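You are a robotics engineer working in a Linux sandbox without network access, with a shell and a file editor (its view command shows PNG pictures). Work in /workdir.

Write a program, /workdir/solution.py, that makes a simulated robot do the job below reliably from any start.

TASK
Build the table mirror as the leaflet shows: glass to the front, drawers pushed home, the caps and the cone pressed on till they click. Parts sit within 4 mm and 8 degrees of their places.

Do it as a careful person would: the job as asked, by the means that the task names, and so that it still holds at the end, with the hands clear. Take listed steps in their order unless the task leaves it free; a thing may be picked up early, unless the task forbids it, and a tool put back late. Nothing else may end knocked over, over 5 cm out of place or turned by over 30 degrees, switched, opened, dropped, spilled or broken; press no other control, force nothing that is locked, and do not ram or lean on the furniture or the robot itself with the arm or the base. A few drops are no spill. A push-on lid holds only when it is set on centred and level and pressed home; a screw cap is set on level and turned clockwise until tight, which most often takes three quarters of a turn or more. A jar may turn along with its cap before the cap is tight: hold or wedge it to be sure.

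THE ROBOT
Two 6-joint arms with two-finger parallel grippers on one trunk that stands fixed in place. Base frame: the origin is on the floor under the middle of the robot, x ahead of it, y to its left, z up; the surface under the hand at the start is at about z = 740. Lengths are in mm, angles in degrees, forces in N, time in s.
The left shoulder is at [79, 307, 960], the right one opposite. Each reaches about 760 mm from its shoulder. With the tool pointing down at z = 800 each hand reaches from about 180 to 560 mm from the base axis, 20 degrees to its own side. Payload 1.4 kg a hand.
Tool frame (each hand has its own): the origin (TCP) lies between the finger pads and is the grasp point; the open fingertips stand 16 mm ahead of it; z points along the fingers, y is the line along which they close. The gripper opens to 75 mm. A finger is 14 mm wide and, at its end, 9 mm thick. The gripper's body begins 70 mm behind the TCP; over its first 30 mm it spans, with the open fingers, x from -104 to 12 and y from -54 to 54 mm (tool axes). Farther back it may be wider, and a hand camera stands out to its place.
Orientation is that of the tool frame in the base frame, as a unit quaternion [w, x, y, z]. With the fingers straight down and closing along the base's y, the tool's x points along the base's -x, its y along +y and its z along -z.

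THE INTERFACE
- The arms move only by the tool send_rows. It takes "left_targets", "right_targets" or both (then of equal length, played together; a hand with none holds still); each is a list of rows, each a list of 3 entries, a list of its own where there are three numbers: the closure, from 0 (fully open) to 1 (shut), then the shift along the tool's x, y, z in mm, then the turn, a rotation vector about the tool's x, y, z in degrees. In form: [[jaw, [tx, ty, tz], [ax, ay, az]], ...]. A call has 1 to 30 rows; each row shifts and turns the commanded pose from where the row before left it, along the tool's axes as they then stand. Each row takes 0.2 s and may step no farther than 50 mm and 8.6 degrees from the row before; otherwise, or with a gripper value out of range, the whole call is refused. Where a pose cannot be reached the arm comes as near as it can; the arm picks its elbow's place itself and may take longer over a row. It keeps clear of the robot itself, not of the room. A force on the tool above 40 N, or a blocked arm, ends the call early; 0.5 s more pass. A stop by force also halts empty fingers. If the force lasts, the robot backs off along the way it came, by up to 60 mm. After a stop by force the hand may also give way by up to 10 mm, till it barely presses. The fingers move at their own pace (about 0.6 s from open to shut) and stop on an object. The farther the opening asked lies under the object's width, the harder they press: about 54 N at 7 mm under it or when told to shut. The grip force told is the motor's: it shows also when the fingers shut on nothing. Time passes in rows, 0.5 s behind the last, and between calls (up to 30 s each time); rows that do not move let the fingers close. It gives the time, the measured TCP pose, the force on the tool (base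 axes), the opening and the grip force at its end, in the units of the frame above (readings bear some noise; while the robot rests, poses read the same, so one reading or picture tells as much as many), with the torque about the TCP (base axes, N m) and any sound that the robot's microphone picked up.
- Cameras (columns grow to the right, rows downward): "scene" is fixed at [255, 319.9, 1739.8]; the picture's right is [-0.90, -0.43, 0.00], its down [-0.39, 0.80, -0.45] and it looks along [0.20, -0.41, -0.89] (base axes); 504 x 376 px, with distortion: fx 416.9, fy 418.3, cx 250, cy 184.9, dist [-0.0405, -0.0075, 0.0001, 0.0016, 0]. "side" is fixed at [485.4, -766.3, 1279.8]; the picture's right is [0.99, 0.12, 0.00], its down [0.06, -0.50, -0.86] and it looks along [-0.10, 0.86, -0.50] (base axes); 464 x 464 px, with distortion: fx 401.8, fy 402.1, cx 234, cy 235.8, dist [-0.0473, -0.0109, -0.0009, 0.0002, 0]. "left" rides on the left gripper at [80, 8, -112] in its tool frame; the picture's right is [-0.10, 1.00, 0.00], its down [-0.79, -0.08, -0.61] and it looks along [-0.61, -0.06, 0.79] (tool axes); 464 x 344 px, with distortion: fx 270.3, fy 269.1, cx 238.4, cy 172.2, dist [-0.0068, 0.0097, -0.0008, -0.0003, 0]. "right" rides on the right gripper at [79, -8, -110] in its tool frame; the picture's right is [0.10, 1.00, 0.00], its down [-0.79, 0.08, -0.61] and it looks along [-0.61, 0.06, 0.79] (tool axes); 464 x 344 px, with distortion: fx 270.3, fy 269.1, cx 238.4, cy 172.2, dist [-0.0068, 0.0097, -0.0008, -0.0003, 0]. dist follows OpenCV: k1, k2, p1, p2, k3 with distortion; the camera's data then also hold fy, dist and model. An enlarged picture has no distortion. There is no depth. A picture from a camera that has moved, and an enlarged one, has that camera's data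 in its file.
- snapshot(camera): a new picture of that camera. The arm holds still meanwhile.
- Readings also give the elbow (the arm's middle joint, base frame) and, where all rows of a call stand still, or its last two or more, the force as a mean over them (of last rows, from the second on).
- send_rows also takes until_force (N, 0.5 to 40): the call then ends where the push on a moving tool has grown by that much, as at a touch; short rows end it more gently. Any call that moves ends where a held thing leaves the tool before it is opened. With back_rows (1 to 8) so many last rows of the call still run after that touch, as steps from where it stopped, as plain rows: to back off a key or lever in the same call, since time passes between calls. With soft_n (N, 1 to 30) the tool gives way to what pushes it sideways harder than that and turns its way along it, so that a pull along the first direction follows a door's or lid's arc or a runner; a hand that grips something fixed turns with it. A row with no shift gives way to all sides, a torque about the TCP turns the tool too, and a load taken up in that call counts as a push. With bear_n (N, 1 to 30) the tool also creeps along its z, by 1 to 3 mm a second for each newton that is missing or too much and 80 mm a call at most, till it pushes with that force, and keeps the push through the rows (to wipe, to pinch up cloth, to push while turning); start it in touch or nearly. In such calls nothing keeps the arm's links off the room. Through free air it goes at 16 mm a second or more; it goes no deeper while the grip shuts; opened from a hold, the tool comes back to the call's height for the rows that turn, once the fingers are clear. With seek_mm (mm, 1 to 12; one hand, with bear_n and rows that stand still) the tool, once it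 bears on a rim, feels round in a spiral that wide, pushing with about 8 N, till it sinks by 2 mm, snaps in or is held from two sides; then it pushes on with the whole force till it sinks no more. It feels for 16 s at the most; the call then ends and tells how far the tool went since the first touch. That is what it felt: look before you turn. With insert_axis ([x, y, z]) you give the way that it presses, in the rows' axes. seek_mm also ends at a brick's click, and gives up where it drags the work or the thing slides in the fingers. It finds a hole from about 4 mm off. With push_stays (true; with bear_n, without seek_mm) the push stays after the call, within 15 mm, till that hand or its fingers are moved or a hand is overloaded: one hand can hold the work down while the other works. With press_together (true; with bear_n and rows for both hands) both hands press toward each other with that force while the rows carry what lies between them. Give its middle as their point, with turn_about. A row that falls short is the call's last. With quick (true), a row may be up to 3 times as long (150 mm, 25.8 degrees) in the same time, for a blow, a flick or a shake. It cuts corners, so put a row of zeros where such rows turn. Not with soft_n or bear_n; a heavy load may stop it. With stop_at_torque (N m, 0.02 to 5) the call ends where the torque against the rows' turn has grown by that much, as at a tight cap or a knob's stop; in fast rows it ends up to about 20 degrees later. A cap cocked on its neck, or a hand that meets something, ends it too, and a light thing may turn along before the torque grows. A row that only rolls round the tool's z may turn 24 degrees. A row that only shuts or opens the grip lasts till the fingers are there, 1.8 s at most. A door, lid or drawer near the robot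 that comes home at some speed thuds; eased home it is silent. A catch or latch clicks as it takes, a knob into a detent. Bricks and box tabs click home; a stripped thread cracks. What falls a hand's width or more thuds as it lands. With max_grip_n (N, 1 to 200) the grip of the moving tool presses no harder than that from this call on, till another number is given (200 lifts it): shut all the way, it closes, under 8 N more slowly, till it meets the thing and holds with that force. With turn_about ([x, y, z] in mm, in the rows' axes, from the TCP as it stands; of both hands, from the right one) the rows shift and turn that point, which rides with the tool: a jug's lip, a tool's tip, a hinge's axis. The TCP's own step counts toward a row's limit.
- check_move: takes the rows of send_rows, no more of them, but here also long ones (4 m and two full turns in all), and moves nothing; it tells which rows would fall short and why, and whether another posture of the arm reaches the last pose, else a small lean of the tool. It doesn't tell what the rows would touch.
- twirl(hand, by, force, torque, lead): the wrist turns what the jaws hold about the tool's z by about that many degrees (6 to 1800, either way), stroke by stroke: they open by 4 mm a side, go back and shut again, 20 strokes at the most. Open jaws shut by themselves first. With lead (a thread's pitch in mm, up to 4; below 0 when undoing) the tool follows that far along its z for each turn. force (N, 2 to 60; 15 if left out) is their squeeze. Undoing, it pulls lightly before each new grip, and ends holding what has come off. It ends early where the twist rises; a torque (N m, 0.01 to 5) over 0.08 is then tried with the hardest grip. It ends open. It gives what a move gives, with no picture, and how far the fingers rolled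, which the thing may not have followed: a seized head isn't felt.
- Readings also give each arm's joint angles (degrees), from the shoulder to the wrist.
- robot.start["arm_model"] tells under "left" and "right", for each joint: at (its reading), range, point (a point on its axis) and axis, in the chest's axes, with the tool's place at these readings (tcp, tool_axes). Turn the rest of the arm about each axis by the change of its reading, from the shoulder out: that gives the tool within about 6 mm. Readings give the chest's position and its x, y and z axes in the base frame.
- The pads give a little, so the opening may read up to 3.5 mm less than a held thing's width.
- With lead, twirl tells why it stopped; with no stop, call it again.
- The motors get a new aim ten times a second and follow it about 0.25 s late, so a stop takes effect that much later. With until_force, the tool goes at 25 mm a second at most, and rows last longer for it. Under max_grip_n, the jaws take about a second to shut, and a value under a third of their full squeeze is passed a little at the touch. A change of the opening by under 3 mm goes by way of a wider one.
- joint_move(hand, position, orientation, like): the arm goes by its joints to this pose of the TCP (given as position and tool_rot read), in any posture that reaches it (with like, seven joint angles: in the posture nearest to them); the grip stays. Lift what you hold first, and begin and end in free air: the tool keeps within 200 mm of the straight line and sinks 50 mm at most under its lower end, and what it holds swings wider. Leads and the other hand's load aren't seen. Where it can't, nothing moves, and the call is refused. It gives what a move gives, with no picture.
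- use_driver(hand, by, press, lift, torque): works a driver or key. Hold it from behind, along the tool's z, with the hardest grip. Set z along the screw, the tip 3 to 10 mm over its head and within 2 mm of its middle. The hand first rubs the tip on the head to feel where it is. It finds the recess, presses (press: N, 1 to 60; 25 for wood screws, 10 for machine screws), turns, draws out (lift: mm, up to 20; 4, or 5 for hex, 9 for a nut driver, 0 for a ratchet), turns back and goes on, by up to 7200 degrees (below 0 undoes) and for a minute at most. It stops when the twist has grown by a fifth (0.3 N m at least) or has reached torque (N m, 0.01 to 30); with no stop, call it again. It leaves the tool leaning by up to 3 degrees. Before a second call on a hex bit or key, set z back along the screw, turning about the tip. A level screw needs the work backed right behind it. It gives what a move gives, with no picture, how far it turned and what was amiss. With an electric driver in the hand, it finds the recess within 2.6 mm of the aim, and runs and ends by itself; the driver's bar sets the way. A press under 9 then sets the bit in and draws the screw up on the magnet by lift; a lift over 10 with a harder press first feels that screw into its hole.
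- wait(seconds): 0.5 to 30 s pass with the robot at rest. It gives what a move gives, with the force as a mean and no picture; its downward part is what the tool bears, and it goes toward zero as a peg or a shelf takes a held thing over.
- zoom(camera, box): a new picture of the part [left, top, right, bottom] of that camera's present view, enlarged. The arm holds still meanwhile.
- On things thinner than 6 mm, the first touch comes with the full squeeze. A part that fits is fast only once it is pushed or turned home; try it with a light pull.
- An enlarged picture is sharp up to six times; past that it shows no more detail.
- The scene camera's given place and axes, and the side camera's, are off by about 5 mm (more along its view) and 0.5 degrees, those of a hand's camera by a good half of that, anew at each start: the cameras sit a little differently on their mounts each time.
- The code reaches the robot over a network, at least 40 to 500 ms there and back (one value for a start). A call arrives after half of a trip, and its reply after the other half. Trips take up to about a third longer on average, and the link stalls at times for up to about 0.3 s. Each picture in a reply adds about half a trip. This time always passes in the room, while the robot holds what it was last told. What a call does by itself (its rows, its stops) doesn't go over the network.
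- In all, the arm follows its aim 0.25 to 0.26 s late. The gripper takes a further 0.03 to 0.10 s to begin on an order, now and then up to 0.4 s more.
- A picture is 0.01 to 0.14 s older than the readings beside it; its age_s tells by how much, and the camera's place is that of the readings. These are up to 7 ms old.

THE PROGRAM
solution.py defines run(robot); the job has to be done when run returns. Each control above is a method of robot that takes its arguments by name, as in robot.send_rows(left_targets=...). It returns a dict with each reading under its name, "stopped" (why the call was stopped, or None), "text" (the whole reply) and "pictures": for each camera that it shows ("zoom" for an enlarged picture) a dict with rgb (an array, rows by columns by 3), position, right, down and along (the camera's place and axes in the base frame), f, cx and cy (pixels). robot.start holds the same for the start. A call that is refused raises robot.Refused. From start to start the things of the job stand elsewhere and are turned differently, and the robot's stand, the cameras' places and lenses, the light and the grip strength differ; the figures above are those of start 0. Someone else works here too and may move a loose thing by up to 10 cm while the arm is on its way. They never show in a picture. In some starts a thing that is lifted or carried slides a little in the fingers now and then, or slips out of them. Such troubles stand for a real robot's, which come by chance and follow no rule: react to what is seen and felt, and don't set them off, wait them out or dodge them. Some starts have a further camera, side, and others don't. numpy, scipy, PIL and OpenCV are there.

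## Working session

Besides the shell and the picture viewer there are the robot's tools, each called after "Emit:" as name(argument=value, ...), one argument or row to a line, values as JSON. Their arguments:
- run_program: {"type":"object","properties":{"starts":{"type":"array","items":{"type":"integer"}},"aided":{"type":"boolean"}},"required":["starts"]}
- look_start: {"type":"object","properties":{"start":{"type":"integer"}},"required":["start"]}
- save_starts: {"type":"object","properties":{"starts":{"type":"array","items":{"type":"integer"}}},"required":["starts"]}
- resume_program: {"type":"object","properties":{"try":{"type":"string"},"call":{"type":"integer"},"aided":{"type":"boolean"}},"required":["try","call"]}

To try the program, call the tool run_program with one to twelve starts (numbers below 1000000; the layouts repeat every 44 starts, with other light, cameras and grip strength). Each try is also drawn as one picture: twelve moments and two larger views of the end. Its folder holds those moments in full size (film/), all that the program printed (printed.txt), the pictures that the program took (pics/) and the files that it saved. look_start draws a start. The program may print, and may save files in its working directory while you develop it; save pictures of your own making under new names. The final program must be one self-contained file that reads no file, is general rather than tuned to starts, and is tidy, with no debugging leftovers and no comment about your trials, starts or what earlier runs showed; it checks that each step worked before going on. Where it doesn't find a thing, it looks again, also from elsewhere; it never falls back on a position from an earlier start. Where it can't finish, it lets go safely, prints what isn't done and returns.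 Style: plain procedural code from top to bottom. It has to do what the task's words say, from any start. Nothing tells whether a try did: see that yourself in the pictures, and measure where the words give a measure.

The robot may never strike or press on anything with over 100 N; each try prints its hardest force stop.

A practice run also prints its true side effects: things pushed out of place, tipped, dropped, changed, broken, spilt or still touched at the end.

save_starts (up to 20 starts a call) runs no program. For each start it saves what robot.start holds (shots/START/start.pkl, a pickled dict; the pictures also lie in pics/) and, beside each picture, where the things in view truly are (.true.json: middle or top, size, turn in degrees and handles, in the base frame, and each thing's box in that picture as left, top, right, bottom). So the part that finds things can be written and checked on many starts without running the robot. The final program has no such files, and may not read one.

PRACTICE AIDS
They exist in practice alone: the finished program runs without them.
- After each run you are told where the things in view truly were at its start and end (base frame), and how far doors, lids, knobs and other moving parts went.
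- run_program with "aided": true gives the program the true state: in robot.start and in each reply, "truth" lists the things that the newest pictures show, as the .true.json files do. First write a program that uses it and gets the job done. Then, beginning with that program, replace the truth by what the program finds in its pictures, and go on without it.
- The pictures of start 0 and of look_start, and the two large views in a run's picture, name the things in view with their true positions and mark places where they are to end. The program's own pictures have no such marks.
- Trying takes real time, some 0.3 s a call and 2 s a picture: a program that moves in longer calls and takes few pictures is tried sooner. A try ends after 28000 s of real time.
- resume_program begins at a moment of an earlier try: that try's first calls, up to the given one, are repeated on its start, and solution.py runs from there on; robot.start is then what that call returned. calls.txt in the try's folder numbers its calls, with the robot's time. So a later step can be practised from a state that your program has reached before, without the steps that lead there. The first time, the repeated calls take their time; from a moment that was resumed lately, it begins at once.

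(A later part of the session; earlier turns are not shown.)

```bash
cd /workdir && cat src/job.py
```

```text
from plan import *

MOST_TROUBLES = 12

# ---------------------------------------------------------------- getting to know the table

def loose():
    """The things that should lie on the table, the big ones first."""
    names = ['chest', *DRAWERS, 'stand', 'mirror', 'post 1', 'post 2', 'dish', 'cone', 'cap 1', 'cap 2']
    return [name for name in names if name not in SEATED and name != HELD.get('name')]


def survey():
    """Park the arms and find the things with the fixed cameras."""
    for hand in SIDE:
        park(hand)
    names = loose()
    for camera in [camera for camera in ('scene', 'side') if camera in JOB['robot'].start['pictures']]:
        view = overview(camera) if names else None
        if view is not None:
            take_stock(view, names)
            note_elbow_room()
        names = [name for name in names if name not in PLACE]
    if 'board' not in PLACE:
        raise Trouble('the felt board is not found')


def ready(hand):
    for other in SIDE:
        if other != hand:
            park(other)


def calibrate(hand):
    """Learn where the hand and its camera truly are from looks at the board."""
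    s, cov, good = SIDE[hand], None, 0
    ready(hand)
    for x, y, heading, gap in ((190, -20, 15, 75), (70, -40, 55, 52), (170, -60, -20, 75), (120, 0, 35, 75), (220, -70, 0, 75)):
        T = viewpoint(hand, apply(PLACE['board'], (-s * x, y, 20)), (310, 340, 280), [-s * heading], (6, 16, 26))
        if T is None:
            continue
        ARM[hand]['gap'] = gap
        travel(hand, T)
        if good < 2:
            cov = tune_mount(hand, cov)
        good += look(hand) == 'found'
        if good == 3:
            ARM[hand]['tuned'] = True
            return
    raise Trouble(f'the {hand} camera cannot make out the board')


def require(*names):
    """Search with the hands' cameras for those of the things that the fixed cameras do not show."""
    for hand, s in SIDE.items():
        for x, y, heading in ((0, -60, 30), (0, 110, 50), (200, 110, 0), (200, -70, 0), (330, 0, -45), (-130, 0, 70)):
            missing = [name for name in names if name not in PLACE and name != HELD.get('name')]
            if not missing:
                return
            T = viewpoint(hand, apply(PLACE['board'], (-s * x, y, 0)), (300, 360), -s * (heading + np.array([0, 25, -25])))
            if T is not None and HELD.get('hand', hand) == hand:
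                ready(hand)
                ARM[hand]['gap'] = 75
                travel(hand, T)
                if look(hand) == 'found':
                    take_stock(JOB['views'][0], missing)
                    note_elbow_room()
    missing = [name for name in names if name not in PLACE and name != HELD.get('name')]
    if missing:
        raise Trouble('not found: ' + ', '.join(missing))


# ---------------------------------------------------------------- taking and putting down

def take(name, plan, lift=None):
    hand, way = plan['hand'], plan['way']

    def stops():
        part = PLACE[name] @ plan['turn']
        return stops_of(part, way, lift_of(name, part) if lift is None else lift)

    ready(hand)
    ARM[hand]['gap'] = opening(name, way)
    for _ in range(4):
        travel(hand, stops()[2])
        verdict = look(hand, name, apply(stops()[0], box((-25, 25), (-35, 35), (-15, 15))))
        if verdict != 'found' and JOB.get('missed') != name:
            JOB['missed'] = name
            raise Trouble(f'the {name} is not seen where it was')
        if np.less(gap_between(tool_pose(hand), stops()[2]), (9, 5)).all():
            break
    JOB['missed'] = None
    ARM[hand]['way out'] = stops()[2]
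    if slide(hand, stops()[2] @ pose((0, 0, 3)), stops()[0] @ pose((0, 0, -7)), step=8, until_force=18):
        raise Trouble(f'the hand met something on its way to the {name}')
    look(hand, name, ())
    held, lifted, _ = stops()
    move_to(hand, held, 5)
    play(hand, [[1.0, [0, 0, 0], [0, 0, 0]]], max_grip_n=40)
    if not max(way['width'] - 5.5, 1.0) < read_gap(hand) < way['width'] + 2.5:
        raise Trouble(f'the fingers did not close on the {name}')
    off = inv(tool_pose(hand)) @ held
    off = pose(off[:3, 3] * (1, 0, 1), rotvec(off) * (0, 1, 0))
    HELD.update(hand=hand, name=name, T=off @ inv(way['G']), way=way)
    forget(name)
    ARM[hand]['way out'] = lifted
    slide(hand, lifted, step=7)


def held_pose():
    return tool_pose(HELD['hand']) @ HELD['T']


def line_up(goal, shift, spots, onto=()):
    """Hold the part clear of its goal by the shift, and correct by sight till it is true.

    goal gives the part's pose from what is known at the time; spots are the points of the part to watch.
    """
    hand, name, base, out = HELD['hand'], HELD['name'], 'chest' if onto else None, unit(shift)

    def tool(more):
        return shifted(goal(), shift + more * out) @ inv(HELD['T'])

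    for wary in (True, False):
        travel(hand, outlook(hand, tool(8), base or 'board'))
        if look(hand, base, apply(goal(), spots) if onto else (), leeway('chest', 4, 3) if onto else 0) != 'found':
            raise Trouble(f'the place for the {name} is not where it was')
        if (np.isinf(reach_cost(hand, stops_of(goal(), HELD['way'], shift)))
                or place_room(hand, name, HELD['way'], goal(), shift, list(onto)) < 0):
            raise Trouble(f'the {name} cannot be put there as it lies in the fingers')
        travel(hand, tool(6))
        for tries in range(4):
            if look(hand, base, np.vstack([apply(goal(), spots), apply(held_pose(), spots)])) == 'gone' and wary:
                break
            ARM[hand]['way out'] = tool(3)
            off = np.linalg.norm(np.cross(apply(held_pose(), spots) - apply(goal(), spots), out), axis=1).max()
            if tries == 3 or (off < 1.3 and tries) or (off < 3 and not onto):
                return
            slide(hand, tool(3), tool(-2), step=3)


def insert(part, shift, beyond, limit):
    """Ease the held part to this pose, and so far beyond, circling at the mouth so that it does not catch there.

    Ends where the arm stays behind by more than the limit; gives the way that the part has still to go.
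    """
    hand, T, out = HELD['hand'], part @ inv(HELD['T']), unit(shift)
    depth = np.linalg.norm(shift) - CLEAR
    u = unit(np.cross(out, (1, 2, 3)))
    stops = [shifted(T, out * (depth + 2 - 6.5 * s)
                     + 1.6 * min(1, 6 * s, 6 - 6 * s) * (u * np.cos(19 * s) + np.cross(out, u) * np.sin(19 * s)))
             for s in np.linspace(0, 1, 22)]
    for left in np.linspace(max(depth - 7, -beyond), -beyond, 1 + int(np.ceil(max(depth - 9, 0) / 16))):
        lag = -push(hand, *stops, shifted(T, left * out)) @ out
        stops = []
        if lag > limit:
            break
    return left + lag


def hook_in(part):
    """Set the held dish into its ring: one edge first, along to the wall, then level. Gives the way still to go."""
    hand, T = HELD['hand'], part @ inv(HELD['T'])

    def tipped(toward, angle, shift, height):
        edge = part[:3, 3] + 22 * toward
        return motion(np.r_[shift * toward + height * UP, angle * np.cross(UP, toward)], edge) @ T

    ahead = unit(np.cross(T[:3, 1], UP))
    toward = max(ahead, -ahead, key=lambda way: margin_of(joints_for(hand, tipped(way, 9, -4, 2))))
    path = ((9, -4, 8), (9, -4, 1), (9, 3.5, 1), (3, 3, 0.5), (0, 1.5, -1.5))
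    return -1.5 - push(hand, *(tipped(toward, *stop) for stop in path), step=5)[2]


def let_go():
    """Take the push off the part, open the fingers and stand back."""
    hand, way = HELD['hand'], HELD['way']
    if ARM[hand].get('aim') is not None:
        slide(hand, tool_pose(hand), step=2)
    HELD.clear()
    ARM[hand]['way out'] = tool_pose(hand) @ way['back']
    set_gap(hand, way['width'] + 10)
    slide(hand, ARM[hand]['way out'], step=9)


def put_down(goal):
    hand, name = HELD['hand'], HELD['name']
    line_up(lambda: goal, lift_of(name, goal), shape_of(name)['corners'])
    push(hand, shifted(goal, 0.8 * lift_of(name, goal)) @ inv(HELD['T']), shifted(goal, -1.5 * UP) @ inv(HELD['T']))
    let_go()
    PLACE[name] = goal
    settle_on(name, goal, leeway(name, 2, 2) + spread(0, 0, 1, 0.5, 0.5, 0))
    if look(hand, name) != 'found':
        raise Trouble(f'the {name} does not stand where it was put')


def put_by(name, avoid=None):
    """Put a part, which may be in the hand already, at a free place and facing the robot as far as may be."""
    if HELD and HELD['name'] != name:
        put_by(HELD['name'], avoid)
    goals, costs = spare_poses(name, avoid)
    plan = plan_carry(name, goals, costs + askew(goals) * (kind_of(name) not in ROUND), 20 * UP) if len(goals) else None
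    if plan is None:
        raise Trouble(f'there is no free place for the {name}')
    if not HELD:
        take(name, plan)
    put_down(plan['goal'])


def fetch(name, goals, costs, shift, onto=()):
    """Take a part so that it can be brought to one of the goals, putting it by on the way if need be."""
    if HELD and HELD['name'] != name:
        put_by(HELD['name'], lane_of(PLACE['chest']) if onto else None)
    for detours in range(4):
        plan = plan_carry(name, goals, costs, shift, onto)
        awkward = plan is None or (plan['cost'] > np.min(costs) + 7 and not detours)
        detour = plan_detour(name, goals, costs, shift, onto) if awkward else None
        if detour and (plan is None or detour['cost'] + 2 < plan['cost']):
            plan = detour
        if plan is None and not detours and (HELD or kind_of(name) in ('drawer', 'chest')):
            put_by(name)
            continue
        if plan is None:
            break
        if not HELD:
            take(name, plan)
        if plan is not detour:
            return plan['goal']
        put_down(plan['goal'])
    JOB['cramped'] = bool(onto)
    raise Trouble(f'the {name} cannot be brought to its place')


# ---------------------------------------------------------------- checking the parts on the chest

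SURE = 0.45     # the score from which one view of a part is enough
# how a part may lie off its seat (spreads along and about the chest's axes)
PLAY = {'drawer': (0.7, 4, 0.25, 0.3, 0.3, 0.7), 'cone': (2, 2, 2, 3, 3, 0.01), 'dish': (2, 2, 1.5, 4, 4, 0.01),
        'post': (1, 1, 3, 1.5, 1.5, 1), 'mirror': (4, 0.8, 1.5, 2, 1, 0.7), 'cap': (2, 2, 2.5, 3, 3, 0.01)}


def seat_near(name, at):
    """The seat for a part that is nearest to this pose on the chest."""
    seats = [seat @ turn for seat in seats_of(name) for turn in twins(name)]
    return min(seats, key=lambda seat: sum(gap_between(seat, at)))


def settled(name, at):
    """The seat of a part that was measured at this pose; the mirror and the drawers keep what they have of their play."""
    seat = seat_near(name, at)
    free = {'mirror': (1, 0, 0), 'drawer': (0, at[1, 3] < seat[1, 3], 0)}.get(kind_of(name), 0)
    return shifted(seat, (at - seat)[:3, 3] * free)


def sits_well(name, at):
    seat = seat_near(name, at)
    distance = np.linalg.norm(middle_of(shape_of(name), at) - middle_of(shape_of(name), seat))
    turn = tilt_of(at) if kind_of(name) in ROUND else gap_between(seat, at)[1]
    return distance < {'mirror': 2.4, 'drawer': 2.0, 'dish': 3.0}.get(kind_of(name), 4.0) and turn < 6


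def chest_views(count):
    """Hands and poses for looking at the chest from different sides, the front first."""
    spot, views = apply(PLACE['chest'], (0, 0, 80)), []
    hands = sorted(SIDE, key=lambda hand: -np.abs(read_joints(hand) - PARKED).max())
    for turn in (90, 55, 125, 20, 160, -90, -55, -125, -10, -170):
        headings = yaw_of(PLACE['chest']) + turn + np.array([0, 12, -12])
        poses = ((hand, viewpoint(hand, spot, (260, 310), headings, (12, 24, 0, 36))) for hand in hands)
        views += [view for view in poses if view[1] is not None][:1]
        if len(views) == count:
            break
    return views


def inspect(names, hand=None):
    """See that the parts sit as they should, from where the hand is or else from other sides.

    Those that do count as done; the others stay where they are seen, or are lost.
    """
    best, absent = dict.fromkeys(names, (0, None)), set()
    for hand, T in [(hand, None)] * bool(hand) + chest_views(3):
        unsure = [name for name, (score, at) in best.items() if score < SURE or not sits_well(name, at)]
        if not unsure:
            break
        if T is not None:
            ready(hand)
            ARM[hand]['gap'] = 75
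            travel(hand, T)
        near = np.vstack([apply(PLACE[name], shape_of(name)['corners']) for name in unsure])
        verdict = look(hand, 'chest', near, leeway('chest', 3, 2))
        if verdict == 'gone' and T is not None:
            raise Trouble('the chest is not where it was')
        for name in unsure * (verdict == 'found'):
            at, score, plain = measure(name, SEATED[name], spread(*PLAY[kind_of(name)]))
            if score > max(best[name][0], FOUND):
                best[name] = score, at
            elif plain:
                absent.add(name)
    for name, (score, at) in best.items():
        if at is None and name in absent:
            unseat(name)
        elif at is None or sits_well(name, at):
            set_on_chest(name, SEATED[name] if at is None else settled(name, at))
            DONE.add(name)
        else:
            set_on_chest(name, at)
            DONE.discard(name)
    amiss = [name for name in names if name not in DONE]
    if amiss:
        raise Trouble('not well seated: ' + ', '.join(amiss))


# ---------------------------------------------------------------- the leaflet's steps

def in_lane(chest, names):
    """Those of the loose parts that lie in the room which the work needs round the chest."""
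    lane = lane_of(chest)[:, None, :2]
    return [name for name in names if name in PLACE and name not in SEATED
            and np.linalg.norm(lane - apply(PLACE[name], shape_of(name)['probes'])[:, :2], axis=2).min() < 9]


def set_chest():
    """Stand the chest where the work on it is easy, with the dish out of the way; elsewhere, if it was cramped."""
    cramped = JOB.pop('cramped', False)
    for name in in_lane(PLACE['chest'], DRAWERS)[:cramped * (JOB['troubles'] % 2)]:
        return put_by(name, lane_of(PLACE['chest']))
    poses = board_poses(12, range(-60, 61, 10))
    costs = chest_costs(poses) + 12 * cramped * alike(poses, PLACE['chest'], 0.3, 40)
    present = chest_costs(PLACE['chest'][None])[0] if tilt_of(PLACE['chest']) < 2 and not cramped else np.inf
    stays = present <= costs.min() + (20 if SEATED else 4)
    best = PLACE['chest'] if stays else poses[costs.argmin()]
    for name in in_lane(best, ['dish']):
        put_by(name, lane_of(best))
    if not stays:
        near = alike(poses, best, 0.2, 25) & (costs < costs.min() + 3)
        put_down(fetch('chest', poses[near], costs[near], 20 * UP))


def went_in(name, part, shift, attempt):
    """Try to put the held part in its seat; a cap or the cone is pressed on till it clicks."""
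    hand, kind = HELD['hand'], kind_of(name)
    JOB['heard'] = ''
    if kind == 'drawer':
        room = min(distance_between(finger, thing('chest')) for finger in hand_at(hand, part @ inv(HELD['T']), 58)[:2])
        return insert(part, shift, np.clip(1.2 * room - 3, -6, 8), 2.8 + 0.4 * attempt) < 9
    if kind == 'dish':
        return hook_in(part) < 1.3
    left = insert(part, shift, 1.5, 4)
    if kind in ('post', 'mirror'):
        return left < 7
    for press in (3.5, 5.5, 7.5, 9.5):
        if left < DEPTH[kind] - 2 and 'snap' not in JOB['heard']:
            push(hand, shifted(part, -press * UP) @ inv(HELD['T']))
    return 'snap' in JOB['heard']


def bring(name, seat):
    """Fetch a part, put it in its seat and let go of it; gives the hand that did so."""
    kind = kind_of(name)
    spots = {'drawer': box((-29, 29), (DRAWER_LENGTH,), (0, 31)), 'post': square((0, 0), 7, (0, 22)),
             'mirror': box((-80, 80), (0,), (-TAB_HALF,))}.get(kind, circle(shape_of(name)['half'][0], 0, n=8))
    onto = ['chest'] + [n for n in SEATED if kind in ('mirror', 'cap') and kind_of(n) in ('post', 'mirror') and n != name]
    unseat(name)
    entry, shift = entry_of(name, seat)
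    goals = PLACE['chest'] @ entry @ twins(name)
    goal = fetch(name, goals, np.zeros(len(goals)), PLACE['chest'][:3, :3] @ shift, onto)
    entry = entry @ twins(name)[np.abs(goals - goal).sum(axis=(1, 2)).argmin()]
    hand = HELD['hand']
    across = (1, 0, 0) if kind == 'drawer' else unit((inv(PLACE['chest']) @ goal @ inv(HELD['T']))[:3, 1] * (1, 1, 0))
    other = unit(np.cross(shift, across))
    for attempt, (a, b) in enumerate([(0, 0), (0, 0), (0, 2), (0, -2), (1.5, 0), (-1.5, 0), (0, 4), (0, -4)]):
        aside = pose(a * np.array(across) + b * other * (0.6 if kind == 'drawer' else 1))
        line_up(lambda: PLACE['chest'] @ aside @ entry, PLACE['chest'][:3, :3] @ shift, spots, onto)
        if went_in(name, PLACE['chest'] @ aside @ entry, PLACE['chest'][:3, :3] @ shift, attempt):
            at = inv(PLACE['chest']) @ held_pose()
            set_on_chest(name, shifted(seat, (0, (at - seat)[1, 3], 0)) if kind == 'drawer' else entry)
            let_go()
            return hand
        slide(hand, ARM[hand]['way out'], step=4)
    raise Trouble(f'the {name} does not go into its seat')


def plan_push(name):
    """The best hand, and its pose in the drawer's frame, for pushing on the drawer's knob with shut fingers."""
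    home, options = PLACE['chest'] @ seats_of(name)[0], [(np.inf, None, None)]
    for aside, pitch, lean in [(0, 54, 0), *box((-90, -65, 65, 90), (0, 18, 34), (0, 15, 30))]:
        G = pose((0, 0, 17), (lean, 0, 0)) @ tool_down((0, 0, 0), 90 + aside, pitch) @ pose((0, 0, -11))
        G = shifted(G, (0, -13 - apply(G, box((-7, 7), (-10, 10), (7, 15)))[:, 1].max(), 0))
        stops = [home @ shifted(G, (0, 3, 0))] + [PLACE[name] @ shifted(G, (0, -14, z)) for z in (0, 25)]
        for hand in SIDE:
            cost = reach_cost(hand, stops) + np.abs(joints_for(hand, stops[1]) - read_joints(hand)).max() / 50 + abs(lean - 15) / 40
            if cost < min(options, key=lambda option: option[0])[0] and room_round(hand_at(hand, stops[0], 0), [name]) > 1.5:
                room = min(min(room_round(hand_at(hand, T, 0)[2:]), trunk_room(hand, T), arm_room(hand, T),
                               over_ground(hand_at(hand, T, 0)[2:]) - 6,
                               room_round(hand_at(hand, T, 0)[:2], ['chest', *SEATED])) for T in stops)
                options.append((cost + room_cost(room), hand, G))
    cost, hand, G = min(options, key=lambda option: option[0])
    if np.isinf(cost):
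        JOB['cramped'] = True
        raise Trouble(f'the {name} cannot be reached to push it home')
    return hand, G


def see_drawer(hand, name):
    """Measure a drawer that stands out of its bay."""
    if look(hand, 'chest', apply(PLACE[name], box((-36, 36), (-15, 25), (0, 40))), leeway('chest', 3, 2)) != 'found':
        raise Trouble('the chest is not where it was')
    at, score, _ = measure(name, SEATED[name], spread(0.8, 5, 1.5, 3, 0.4, 0.8))
    if score < FOUND:
        unseat(name)
        raise Trouble(f'the {name} is not seen in its bay')
    set_on_chest(name, at)


def push_home(name):
    """Push a drawer by its knob to its stop; the light chest may give way a little."""
    home = seats_of(name)[0]
    hand, G = plan_push(name)
    ready(hand)
    ARM[hand]['gap'] = 0
    travel(hand, PLACE[name] @ shifted(G, (0, -20, 22)))
    if look(hand, 'chest', (), leeway('chest', 3, 2)) in ('gone', 'unclear'):
        raise Trouble('the chest is not where it was')
    ARM[hand]['way out'] = PLACE[name] @ shifted(G, (0, -20, 22))
    slide(hand, PLACE[name] @ shifted(G, (0, -14, 0)), step=6)
    move_to(hand, PLACE[name] @ shifted(G, (0, -7, 0)), 4)
    out = max((home - SEATED[name])[1, 3], 0)
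    for y in np.linspace(-out, 3 + min(JOB['troubles'], 3), int(out / 20) + 2)[1:]:
        if push(hand, PLACE['chest'] @ home @ shifted(G, (0, y, 0))) @ PLACE['chest'][:3, 1] > 7:
            break
    set_on_chest(name, home)
    slide(hand, PLACE[name] @ shifted(G, (0, -14, 0)), PLACE[name] @ shifted(G, (0, -20, 22)), step=6)


def in_bay(name):
    """Whether a drawer lies deep enough in its bay to be pushed home."""
    at = inv(PLACE['chest'] @ seats_of(name)[0]) @ PLACE[name]
    return abs(at[0, 3]) < 5 and -62 < at[1, 3] < 4 and abs(at[2, 3]) < 11 and np.linalg.norm(rotvec(at)) < 14


def fit_drawer(name):
    if name not in SEATED:
        see_drawer(bring(name, seats_of(name)[0]), name)
    push_home(name)
    inspect([name])


def centre_mirror():
    """Slide the mirror along its tabs to the middle."""
    seat, x = seats_of('mirror')[0], SEATED['mirror'][0, 3]
    unseat('mirror')
    plan = plan_carry('mirror', (PLACE['chest'] @ seat)[None], 0, UP, ['chest', *SEATED])
    if plan is None:
        raise Trouble('the mirror cannot be reached')
    take('mirror', dict(plan, turn=np.eye(4)), 0.5 * UP)
    slide(plan['hand'], shifted(tool_pose(plan['hand']), -x * PLACE['chest'][:3, 0]), step=1.5)
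    set_on_chest('mirror', seat)
    let_go()


def fit_mirror():
    seat = seats_of('mirror')[0]
    off = (inv(PLACE['chest']) @ PLACE['mirror'] - seat)[:3] if 'mirror' in PLACE else np.inf
    if (np.abs(off) < [(0.2, 0.2, 0.2, 13), (0.2, 0.2, 0.2, 4), (0.2, 0.2, 0.2, 4)]).all():
        set_on_chest('mirror', inv(PLACE['chest']) @ PLACE['mirror'])
        centre_mirror()
    else:
        bring('mirror', seat)
    inspect(['mirror'])


def waiting(kind):
    return [name for name in PARTS if kind_of(name) == kind and name not in DONE]


def vacant(kind):
    """The seats for this kind of part in which none is done."""
    taken = [SEATED[name][0, 3] for name in DONE if kind_of(name) == kind]
    return [seat for seat in SEATS[kind] if all(abs(x - seat[0, 3]) > 30 for x in taken)]


def bother(name, seat):
    """How ill it suits to go on with this part and seat.

    What is begun comes first, then what is easy; but the farther socket comes before the nearer, whose post would bar the way.
    """
    if name == HELD.get('name') or (name in SEATED and gap_between(SEATED[name], seat)[0] < 60):
        return -1000.0
    if kind_of(name) in ROUND:
        return np.linalg.norm((PLACE[name] - PLACE['chest'] @ seat)[:2, 3])
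    entry, shift = entry_of(name, seat)
    errand = name, PLACE['chest'] @ entry @ twins(name), 0, PLACE['chest'][:3, :3] @ shift, ['chest']
    plan = plan_carry(*errand) or plan_detour(*errand)
    cost = plan['cost'] if plan else 1000
    return cost - (kind_of(name) == 'post') * np.linalg.norm(apply(PLACE['chest'], seat[:3, 3]) - PLACE.get('stand', seat)[:3, 3]) / 10


def next_step():
    """Do the first step of the leaflet that is still open; tells whether there was one."""
    kind = next((kind for kind in ('drawer', 'cone', 'dish', 'post', 'mirror', 'cap') if waiting(kind)), None)
    if HELD.get('name') == 'chest':
        put_by('chest')
    require('chest', *waiting(kind))
    for name in DRAWERS:
        if name in PLACE and name not in SEATED and in_bay(name):
            set_on_chest(name, inv(PLACE['chest']) @ PLACE[name])
    if all(name in DONE and kind_of(name) != 'post' for name in SEATED) and JOB.pop('chest unset', False):
        set_chest()
    elif kind == 'drawer':
        fit_drawer(min(waiting(kind), key=lambda name: bother(name, seats_of(name)[0])))
    elif kind == 'mirror':
        fit_mirror()
    elif kind:
        name, seat = min(((name, seat) for name in waiting(kind) for seat in vacant(kind)), key=lambda pair: bother(*pair))
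        inspect([name], bring(name, seat))
    else:
        inspect(PARTS[1:])
    return kind is not None


def recover():
    """Get the hands out of the way and take a new look at everything."""
    command('wait', seconds=1.0)
    if HELD and not still_held():
        HELD.clear()
    for hand in SIDE:
        way_out = ARM[hand].pop('way out', None)
        if way_out is not None:
            set_gap(hand, ARM[hand]['gap'])
            slide(hand, way_out, step=6)
        if np.abs(read_joints(hand) - PARKED).max() > 4 and tool_pose(hand)[2, 3] < 960:
            slide(hand, raised(hand, tool_pose(hand), np.clip(990 - tool_pose(hand)[2, 3], 0, 90)), step=10)
    survey()
    for hand in SIDE:
        if not ARM[hand].get('tuned'):
            calibrate(hand)
    JOB['chest unset'] = True


def wind_up():
    """Put down what is still held and take the hands away."""
    for action in (recover, lambda: HELD and put_by(HELD['name']), recover):
        try:
            action()
        except Trouble as trouble:
            print('Trouble:', trouble)


def run(robot):
    cv2.setNumThreads(1)
    begin(robot)
    for JOB['troubles'] in range(MOST_TROUBLES):
        try:
            recover()
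            while next_step():
                pass
            for hand in SIDE:
                park(hand)
            print('The mirror is built.')
            return
        except Trouble as trouble:
            print('Trouble:', trouble)
    wind_up()
    print('Not done:', ', '.join(name for name in PARTS[1:] if name not in DONE) or 'the last check')
```

```bash
cd /workdir && cat src/cell.py src/move.py
```

```text
from find import *
from kin import *


# ---------------------------------------------------------------- the robot, and where its hands truly are

JOB = {}       # the robot, its last readings, its cameras
ARM = {}       # for each hand: its calibration, its camera's mount, the opening asked
HELD = {}      # the part in a hand: hand, name, pose in the tool's frame, way of holding it
DONE = set()   # the parts that are known to sit as they should
ROOM_MIDDLE = pose((400, 0, FELT_Z))
DRIFT = 0.2    # degrees by which a joint's error wanders with the posture


class Trouble(Exception):
    """A step did not go as planned."""


def command(control, **arguments):
    try:
        reply = getattr(JOB['robot'], control)(**arguments)
    except JOB['robot'].Refused as refusal:
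        raise Trouble(f'the robot refused: {refusal}')
    if 'left_position' in reply:
        JOB['now'] = reply
    JOB['heard'] += ' ' + str(reply.get('heard', ''))
    return reply


def read_pose(hand):
    w, x, y, z = JOB['now'][hand + '_tool_rot']
    T = shifted(np.eye(4), JOB['now'][hand + '_position'])
    T[:3, :3] = Rotation.from_quat([x, y, z, w]).as_matrix()
    return T


def read_joints(hand):
    return inverse(hand, read_pose(hand))


def read_gap(hand):
    return JOB['now'][hand + '_finger_gap']


def errors_of(x):
    """Joint, tool and base errors in a calibration vector."""
    return x[:6] + x[6:12], pose(x[12:15], x[15:18]), ROOM_MIDDLE @ pose(x[18:21], x[21:]) @ inv(ROOM_MIDDLE)


def pose_at(hand, q, x=None):
    """The tool's true pose at these joint readings."""
    joints, tool, base = errors_of(ARM[hand]['x'] if x is None else x)
    return base @ forward(hand, q + joints) @ tool


def joints_for(hand, T):
    """The joint readings that truly give this tool pose, or these."""
    joints, tool, base = errors_of(ARM[hand]['x'])
    return inverse(hand, inv(base) @ T @ inv(tool)) - joints


def tool_pose(hand):
    return pose_at(hand, read_joints(hand))


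def begin(robot):
    for store in (JOB, ARM, HELD, SEATED, DONE, PLACE, DOUBT):
        store.clear()
    JOB.update(robot=robot, now=robot.start, lens={}, fix={}, heard='')
    command('wait', seconds=0.5)
    for hand in SIDE:
        view = take_view(hand)
        ARM[hand] = {'x': np.zeros(24), 'q': read_joints(hand), 'gap': 75.0,
                     'mount': inv(read_pose(hand)) @ view['told'], 'lens': {'K': view['K'], 'size': view['size']},
                     'P': spread(*[2.5] * 6, *[DRIFT] * 6, 2, 2, 3, 0.4, 0.4, 0.4, 9, 9, 5, 0.4, 0.4, 0.6)}


def hand_doubt(hand, pivot):
    """How the tool moves, about the pivot, with each number of the calibration; this ages with the posture."""
    arm, q = ARM[hand], read_joints(hand)
    fade = np.ones(24)
    fade[6:12] = np.exp(-0.02 - np.abs(q - arm['q']).max() / 25)
    arm['x'], arm['q'] = arm['x'] * fade, q
    arm['P'] = arm['P'] * np.outer(fade, fade) + np.diag(DRIFT ** 2 * (1 - fade ** 2))
    back = inv(pose_at(hand, q))
    return np.array([as_vector(pose_at(hand, q, arm['x'] + 0.1 * d) @ back, pivot) / 0.1 for d in np.eye(24)]).T


def learn(hand, H, error, cov):
    """Take in a measured error of the tool's pose, with the covariance that is left of it."""
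    arm = ARM[hand]
    before = H @ arm['P'] @ H.T
    gain = arm['P'] @ H.T @ np.linalg.inv(before)
    arm['x'] = arm['x'] + gain @ error
    arm['P'] = arm['P'] - gain @ (before - cov) @ gain.T


# ---------------------------------------------------------------- looking

def camera_pose(camera, told):
    return tool_pose(camera) @ ARM[camera]['mount'] if camera in ARM else JOB['fix'].get(camera, np.eye(4)) @ told


def take_view(camera, box=None):
    if box is None:
        view = make_view(command('snapshot', camera=camera)['pictures'][camera])
    else:
        view = make_view(command('zoom', camera=camera, box=[int(round(b)) for b in box])['pictures']['zoom'])
    view['cam'] = camera_pose(camera, view['told'])
    view.update(cast=JOB['lens'].get(camera, (0, 0)), shaded=camera in ARM)
    return view


def zoom_on(camera, wide, pts, most=3.5):
    """An enlarged view that holds the points."""
    uv = np.clip(project(wide, pts)[0], 0, wide['size'])
    size = wide['size'] * np.clip((np.ptp(uv, axis=0) / wide['size']).max() * 1.2, 1 / most, 1)
    corner = np.clip((uv.min(axis=0) + uv.max(axis=0) - size) / 2, 0, wide['size'] - size)
    return take_view(camera, np.r_[corner, corner + size])


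def load_of(hand, T):
    """What the hand at pose T carries, as a list of (shape, pose)."""
    if HELD.get('hand') != hand:
        return []
    return moved(T @ HELD['T'], [(shape_of(HELD['name']), np.eye(4))] + riders_of(HELD['name']))


def bodies(first):
    """Lists of the names that move as one, beginning with those of the given names."""
    names = list(first) + [name for name in PLACE if name not in first and name not in SEATED]
    return [[name, *SEATED] if name == 'chest' else [name] for name in names]


def leeway(name, across, turn):
    """A covariance for a thing that may have been pushed about on what it stands on."""
    upright = kind_of(name) in ROUND and PLACE[name][2, 2] > 0.9
    return spread(across, across, 0.15 * across, 0.15 * turn, 0.15 * turn, 0.01 if upright else turn)


def settle_on(name, T, cov):
    PLACE[name] = T
    DOUBT[name] = cov + leeway(name, 0.6, 0.4)
    if name == 'chest':
        PLACE.update({rider: T @ seat for rider, seat in SEATED.items()})


def set_on_chest(name, seat):
    SEATED[name], PLACE[name] = seat, PLACE['chest'] @ seat


def unseat(name):
    """Count a part that was on the chest as loose again."""
    DONE.discard(name)
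    if SEATED.pop(name, None) is not None:
        DOUBT[name] = leeway(name, 2, 2) + spread(0, 0, 1.5, 2, 2, 0)


def forget(name):
    for lost in bodies([name])[0]:
        PLACE.pop(lost, None)


def match_room(views, groups, slacks, others, pivot, cov, start):
    fit = adjust(views, [[thing(name) for name in group] for group in groups], slacks, others, pivot, cov, start)
    return dict(fit, matched=fit['share'] @ fit['amount'])


def look(hand, name=None, near=None, slack=0):
    """Find the hand's camera among the known things, the named one from it, and what the hand holds.

    near gives points worth an enlarged view, slack a covariance to add to the named thing's.
    Tells whether the thing is 'found', 'hidden' or 'gone', or whether the view is 'unclear'.
    """
    pivot = apply(tool_pose(hand), (-20, 0, -100))
    H = hand_doubt(hand, pivot)
    cov = H @ ARM[hand]['P'] @ H.T
    T, wide = tool_pose(hand), take_view(hand)
    hand_parts = gripper_at(T, read_gap(hand))
    wide['mask'] = covered(wide, hand_parts + load_of(hand, T), 3)
    others = [part + (1.2,) for part in hand_parts + load_of(hand, T) + [TRUNK]]
    groups = bodies([name or 'board'])
    slacks = [DOUBT[group[0]] + slack * (group[0] == name) for group in groups]
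    JOB['views'], JOB['screens'] = [wide], others
    starts = [M for _, M in search(wide, [thing(n) for n in PLACE], others, pivot, 1.5 * cov, 4000, keep=2)]
    fits = [match_room([wide], groups, slacks, others, pivot, cov, [M] + [np.eye(4)] * len(groups)) for M in starts]
    fit = max(fits, key=lambda f: f['matched'], default=None)
    if fit is None or fit['matched'] < max(25, 0.35 * fit['amount'].sum()):
        return 'unclear'
    shared, moves, verdict = fit['moves'][0], fit['moves'], 'found'
    set_cast(wide, apply(shared, felt_points()))
    JOB['lens'][hand] = wide['cast']
    if name:
        body = moved(shared, [thing(n) for n in groups[0]])
        around = others + [(shape, shared @ at, grow) for shape, at, grow in screens(groups[0])]
        seen = locate([wide], body, around, slacks[0] + leeway(name, 4, 3))
        if seen['score'] > FOUND and seen['amount'] > 8:
            moves[1] = inv(shared) @ seen['move'] @ shared
            step = as_vector(moves[1], middle_of(*thing(name)))
            slacks[0] = slacks[0] + np.outer(step, step)
        else:
            verdict = 'hidden' if outline(wide, body, around)[2].sum() < 1.2 * shape_of(name)['radius'] / 4 else 'gone'
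        if near is None:
            near = apply(moves[1] @ PLACE[name], shape_of(name)['corners'])
    if near is not None and len(near) and verdict != 'gone':
        JOB['views'].append(zoom_on(hand, wide, apply(shared, near)))
    fit = match_room(JOB['views'], groups, slacks, others, pivot, cov, moves)
    if HELD.get('hand') == hand:
        find_held(JOB['views'], T, [part + (1.0,) for part in hand_parts]
                  + [(shape, fit['moves'][0] @ at, grow) for shape, at, grow in screens()])
    learn(hand, H, as_vector(inv(fit['moves'][0]), pivot), fit['covs'][0])
    if name and verdict == 'found':
        settle_on(name, fit['moves'][1] @ PLACE[name], fit['covs'][1])
    for view in JOB['views']:
        view['cam'] = inv(fit['moves'][0]) @ view['cam']
    JOB['screens'] = [(shape, inv(fit['moves'][0]) @ at, grow) for shape, at, grow in others]
    return verdict


def measure(name, seat, play):
    """Find a part round a seat on the chest in the last look's views, given its play there.

    Gives its pose in the chest's frame, its score, and whether enough of it is in view to tell.
    """
    part = (shape_of(name), PLACE['chest'] @ seat)
    others = JOB['screens'] + screens([name], -0.3)
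    cov = cov_about(play, PLACE['chest'] @ pose(middle_of(part[0], seat)), middle_of(*part))
    views = sorted(JOB['views'], key=lambda view: outline(view, [part], others)[2].sum())
    fit = locate(views, [part], others, cov, 1000, False)
    plain = outline(views[-1], [part], others)[2].sum() > 12
    return inv(PLACE['chest']) @ fit['move'] @ part[1], fit['score'], plain


def find_held(views, T, others):
    """Measure how the held part lies in the fingers; it may have slid there."""
    part = load_of(HELD['hand'], T)
    middle = middle_of(*part[0])
    usual, slid = (cov_about(c, T, middle) for c in (spread(1, 0.7, 1, 0.6, 1.5, 0.6), spread(5, 0.7, 5, 0.6, 9, 0.6)))
    fit, wider = (locate(views, part, others, cov, tries, False) for cov, tries in ((usual, 600), (slid, 3000)))
    if wider['share'] > fit['share'] + 0.08 and wider['score'] > fit['score']:
        fit = wider
    if fit['score'] > FOUND:
        HELD['T'] = inv(T) @ fit['move'] @ T @ HELD['T']
        HELD['way'] = dict(HELD['way'], G=inv(HELD['T']))


def tune_mount(hand, cov):
    """Correct the camera's mount by where it sees the fingers; gives the covariance that is left."""
    wide, T = take_view(hand), tool_pose(hand)
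    parts = gripper_at(T, read_gap(hand))
    tips = apply(T, box((-20, 8), (-read_gap(hand) / 2 - 8, read_gap(hand) / 2 + 8), (-25, 15)))
    if cov is None:
        cov = cov_about(spread(3.5, 3.5, 3.5, 0.25, 0.25, 0.25), wide['cam'], middle_of(*parts[0]))
    fit = locate([zoom_on(hand, wide, tips), wide], parts[:2], [parts[2] + (2.0,)], cov, 2500, False)
    if fit['share'] < 0.6:
        return cov
    ARM[hand]['mount'] = inv(T) @ inv(fit['move']) @ wide['cam']
    return 2 * fit['cov']


def overview(camera):
    """A fixed camera's sharp view of the board and the table round it."""
    wide = take_view(camera)
    if 'board' not in PLACE:
        PLACE['board'] = find_board(wide)
        if PLACE['board'] is None:
            del PLACE['board']
            return None
    ground = apply(PLACE['board'], box(np.linspace(-370, 370, 20), np.linspace(-200, 280, 13), (0,)))
    above = apply(PLACE['board'], box((-300, 300), (-150, 150), (130,)))
    uv = project(wide, ground)[0]
    uv = uv[in_picture(wide, uv)]
    size = wide['size'] * min(1, 1.15 * wide['K'][0, 0] / project(wide, PLACE['board'][:3, 3])[1])
    counts = np.ceil((np.ptp(uv, axis=0) - 4) / (size - 4)).astype(int)
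    tiles = [wide]
    for x, y, _ in box(*(np.linspace(a, b, n) for a, b, n in zip(uv.min(axis=0), uv.max(axis=0) - size, counts)), (0,)):
        corner = np.clip((x, y), 0, wide['size'] - size)
        if ((uv > corner + 6) & (uv < corner + size - 6)).all(axis=1).any():
            tiles.append(take_view(camera, np.r_[corner, corner + size]))
    view = joined(tiles, np.vstack([ground, above]), 1.2)
    set_cast(view, felt_points())
    JOB['lens'][camera] = view.get('cast', (0, 0))
    if camera not in JOB['fix']:
        DOUBT.setdefault('board', spread(10, 10, 0.05, 0.02, 0.02, 2))
        groups, eye, cov = bodies(['board']), view['cam'][:3, 3], spread(6, 6, 9, 0.5, 0.5, 0.5)
        starts = search(view, [thing(name) for name in PLACE], [], eye, cov, keep=1)
        fit = match_room([view], groups, [DOUBT[group[0]] for group in groups], [], eye, cov,
                         [starts[0][1]] + [np.eye(4)] * len(groups))
        JOB['fix'][camera] = inv(fit['moves'][0])
        view['cam'] = JOB['fix'][camera] @ view['cam']
        PLACE['board'], DOUBT['board'] = fit['moves'][1] @ PLACE['board'], spread(0.7, 0.7, 0.1, 0.03, 0.03, 0.1)
    return view


def take_stock(view, names):
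    """See that the named things are where they were, and search the view for the others."""
    for name in [name for name in names if name in PLACE]:
        group = bodies([name])[0]
        fit = locate([view], [thing(n) for n in group], screens(group), DOUBT[name] + leeway(name, 3, 2))
        if fit['score'] > FOUND:
            settle_on(name, fit['move'] @ PLACE[name], fit['cov'])
        elif name != 'stand':
            forget(name)
    for name in [name for name in names if name not in PLACE]:
        score, T, cov = seek(view, name)
        if score > FOUND:
            settle_on(name, T, cov)
from cell import *


# ---------------------------------------------------------------- keeping clear

def block(xs, ys, zs):
    return make_shape([(box(xs, ys, zs), '')], step=200, skin_step=500)


# the table, the board, and the space beside the board in which other things may stand (in the board's frame)
GROUND = [block((-900, 900), (-200, 900), (-90, -8)), block((-300, 300), (-150, 150), (-20, 0))]
LEFT_OF = [block((-400, 0), (-140, 330), (-8, 85)), block((-400, -50), (-140, 330), (-8, 142))]
RIGHT_OF = block((0, 400), (-200, 330), (-8, 45))
BEHIND = make_shape([(np.vstack([box((-260, 280), (0, 300), (-8,)), box((-260, 280), (70, 300), (260,))]), '')],
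                    step=200, skin_step=500)


def note_elbow_room():
    """The table is bare as far out as a part lies on it, and a little farther."""
    pts = np.vstack([apply(inv(PLACE['board']) @ PLACE[name], shape_of(name)['corners']) for name in PLACE if name != 'board'])
    left, back = JOB.get('elbow room', (-325, 195))
    JOB['elbow room'] = min(left, pts[:, 0].min() - 34), max(back, pts[:, 1].max() + 25)


def hand_at(hand, T, gap):
    return gripper_at(T, gap, 'hulls') + [(SHAPES['bracket'], T), (SHAPES['camera'], T @ ARM[hand]['mount'])]


def room_round(pieces, but=(), far=25.0):
    """Least distance, up to far, of the (shape, pose) pieces from the things and from what is beside the board."""
    probes = np.vstack([apply(T, shape['probes']) for shape, T in pieces])
    left, back = JOB['elbow room']
    walls = [(LEFT_OF[0], (left, 0, 0)), (LEFT_OF[1], (left, 0, 0)), (RIGHT_OF, (335, 0, 0)), (BEHIND, (0, back, 0))]
    return min([distance_to(shape, PLACE['board'] @ pose(at), probes, far) + 4 for shape, at in walls]
               + [distance_between(piece, thing(name), far) for piece in pieces for name in PLACE
                  if name != 'board' and name not in but])


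def over_ground(pieces):
    probes = np.vstack([apply(T, shape['probes']) for shape, T in pieces])
    return min(distance_to(shape, PLACE['board'], probes) for shape in GROUND)


def arm_room(hand, T, but=()):
    """Least distance of the wrist and the forearm from the things."""
    frames = links(hand, inverse(hand, T))
    elbow, wrist, last = (frames[i][:3, 3] for i in (2, 3, 4))
    pts = np.array([last, wrist, 0.7 * wrist + 0.3 * elbow])
    return min(distance_to(*thing(name), pts, 80) for name in PLACE if name not in but) - 42


def trunk_room(hand, T):
    """Least distance of the hand from the robot's trunk, as the hand truly lies and as the robot reads it."""
    return min(distance_to(*TRUNK, apply(at, shape['probes'])) - spare - (13 if k < 3 else 0)
               for tool, spare in ((T, 3), (forward(hand, joints_for(hand, T)), 0))
               for k, (shape, at) in enumerate(hand_at(hand, tool, 75) + load_of(hand, tool)))


def clearance(hand, T):
    pieces = hand_at(hand, T, ARM[hand]['gap']) + load_of(hand, T)
    return min(room_round(pieces), over_ground(pieces), arm_room(hand, T), trunk_room(hand, T))


# ---------------------------------------------------------------- moving

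def aim_of(hand):
    """The joint readings that the arm would have if it touched nothing."""
    return read_joints(hand) if ARM[hand].get('aim') is None else ARM[hand]['aim']


def jaw_of(hand):
    return 1 - ARM[hand]['gap'] / 75 if HELD.get('hand') != hand else 1.0


def still_held():
    return read_gap(HELD['hand']) > max(HELD['way']['width'] - 5.5, 1.0)


def rows_through(hand, joints):
    rows, last = [], forward(hand, aim_of(hand))
    for q in joints:
        T = forward(hand, q)
        rows.append([float(jaw_of(hand)), (inv(last) @ T)[:3, 3].tolist(), rotvec(inv(last) @ T).tolist()])
        last = T
    return rows


def play(hand, rows, **options):
    """Send the rows; tells whether they were stopped at a touch that was asked for."""
    ARM[hand]['aim'] = None
    for first in range(0, len(rows), 30):
        reply = command('send_rows', **{hand + '_targets': rows[first:first + 30]}, **options)
        stopped = reply['stopped']
        if "would meet the robot's body" in reply['text']:
            raise Trouble(f'the {hand} hand came too near the trunk')
        if HELD.get('hand') == hand and not still_held():
            raise Trouble(f"the {HELD['name']} has left the fingers")
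        if stopped and 'until_force' not in options:
            raise Trouble(f'the {hand} arm was stopped: {stopped}')
        if stopped:
            return True
    return False


def line(A, B, step):
    distance, angle = gap_between(A, B)
    n = int(max(distance / step, angle / min(5, step / 4))) + 1
    return np.array([blend(A, B, (i + 1) / n) for i in range(n)])


def slide(hand, *stops, step=12.0, **options):
    """Go straight from each true pose to the next."""
    stops = [pose_at(hand, aim_of(hand)), *stops]
    poses = np.vstack([line(A, B, step) for A, B in zip(stops, stops[1:])])
    return play(hand, rows_through(hand, joints_for(hand, poses)), **options)


def push(hand, *stops, step=3.0):
    """Aim at the poses though something may be in the way; gives how far the soft arm stays behind the last."""
    slide(hand, *stops, step=step)
    ARM[hand]['aim'] = joints_for(hand, stops[-1])
    return stops[-1][:3, 3] - tool_pose(hand)[:3, 3]


def move_to(hand, T, step=12.0, within=1.3):
    """Go straight to T and take up what the soft joints leave over."""
    for _ in range(3):
        distance, angle = gap_between(tool_pose(hand), T)
        if distance < within and angle < within / 1.5:
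            break
        slide(hand, T, step=step)


def set_gap(hand, gap):
    ARM[hand]['gap'], aim = float(np.clip(gap, 0, 75)), ARM[hand].get('aim')
    play(hand, [[jaw_of(hand), [0, 0, 0], [0, 0, 0]]])
    ARM[hand]['aim'] = aim


def raised(hand, T, height):
    """T lifted by the height; where the joints ask for it, drawn toward the shoulder or lifted less."""
    inward = unit((BASE_X - T[0, 3], SIDE[hand] * BASE_Y - T[1, 3], 0))
    options = sorted(box(np.linspace(0, height, 8), range(0, 200, 10), (0,)), key=lambda o: 3 * o[0] + o[1])
    poses = np.array([shifted(T, (height - less) * UP + d * inward) for less, d, _ in options])
    return poses[np.minimum(margin_of(joints_for(hand, poses)), 3).argmax()]


def leg(hand, qa, qb, step=24.0):
    """Joint angles from one posture to another: along a straight line where the joints allow it."""
    joints = np.vstack([qa, joints_for(hand, line(pose_at(hand, qa), pose_at(hand, qb), step))])
    if np.abs(np.diff(joints, axis=0)).max() < 12 and margin_of(joints).min() > min(margin_of(joints[[0, -1]]).min(), 4) - 1:
        return joints[1:]
    turn = np.abs(qb - qa)
    return np.linspace(qa, qb, int(max(turn[:3].sum() * 8 / step, turn.sum() / 7)) + 2)[1:]


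def route(hand, goal):
    """The lowest way to the goal that keeps clear, as joint angles, with its least clearance."""
    start = tool_pose(hand)
    enough = min(16, clearance(hand, start) - 2, clearance(hand, goal) - 2)
    top, best = max(start[2, 3], goal[2, 3]), (-99.0, None)
    for height in (None, 0, 25, 50, 85, 125, 170):
        stops = [] if height is None else [raised(hand, T, top + height - T[2, 3]) for T in (start, goal)]
        postures = [read_joints(hand)] + [joints_for(hand, T) for T in stops + [goal]]
        joints = np.vstack([leg(hand, a, b) for a, b in zip(postures, postures[1:])])
        room = 99.0
        for q in joints:
            room = min(room, clearance(hand, pose_at(hand, q)))
            if room < best[0]:
                break
        best = max(best, (room, joints), key=lambda b: b[0])
        if best[0] >= enough:
            break
    return best[1], best[0] - min(enough, 5)


def travel(hand, goal):
    joints, room = route(hand, goal)
    if room < 0:
        raise Trouble(f'the {hand} hand has no free way')
    ARM[hand]['way out'] = None
    play(hand, rows_through(hand, joints))
    if HELD.get('hand') != hand and abs(read_gap(hand) - ARM[hand]['gap']) > 4:
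        set_gap(hand, ARM[hand]['gap'])


def park(hand):
    if np.abs(read_joints(hand) - PARKED).max() < 4:
        return
    if 'board' in PLACE:
        travel(hand, pose_at(hand, PARKED))
    else:
        play(hand, rows_through(hand, np.linspace(read_joints(hand), PARKED, 24)[1:]))


def viewpoint(hand, spot, distances, headings, pitches=(0, 12, 24)):
    """A free pose from which the hand's camera sees the spot a little above the fingers, or None."""
    for heading, distance, pitch in box(headings, distances, pitches):
        T = tool_down((0, 0, 0), heading, pitch)
        T = shifted(T, spot - apply(T @ ARM[hand]['mount'], distance * unit((0, -0.2, 1))))
        if margin_of(joints_for(hand, T)) > 8 and clearance(hand, T) > 20:
            return T
    return None


def outlook(hand, T, name):
    """A free pose above T, and near it, from which the hand's camera sees enough of a thing past its load."""
    ahead, seen = unit(T[:3, :3] @ (-1, 0, 1) * (1, 1, 0)), []
    for up, on, aside in sorted(box((55, 90, 130), (0, 50, 100), (0, -60, 60)), key=np.linalg.norm):
        at = raised(hand, shifted(T, on * ahead + aside * np.cross(UP, ahead)), up)
        if margin_of(joints_for(hand, at)) > 2 and clearance(hand, at) > 8:
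            near = [part + (1.2,) for part in gripper_at(at, read_gap(hand)) + load_of(hand, at)]
            view = dict(ARM[hand]['lens'], cam=at @ ARM[hand]['mount'])
            seen.append((outline(view, [thing(name)], near + screens([name]))[2].sum(), at))
            if seen[-1][0] > 110:
                break
    return max(seen, key=lambda s: s[0], default=(0, T))[1]
```

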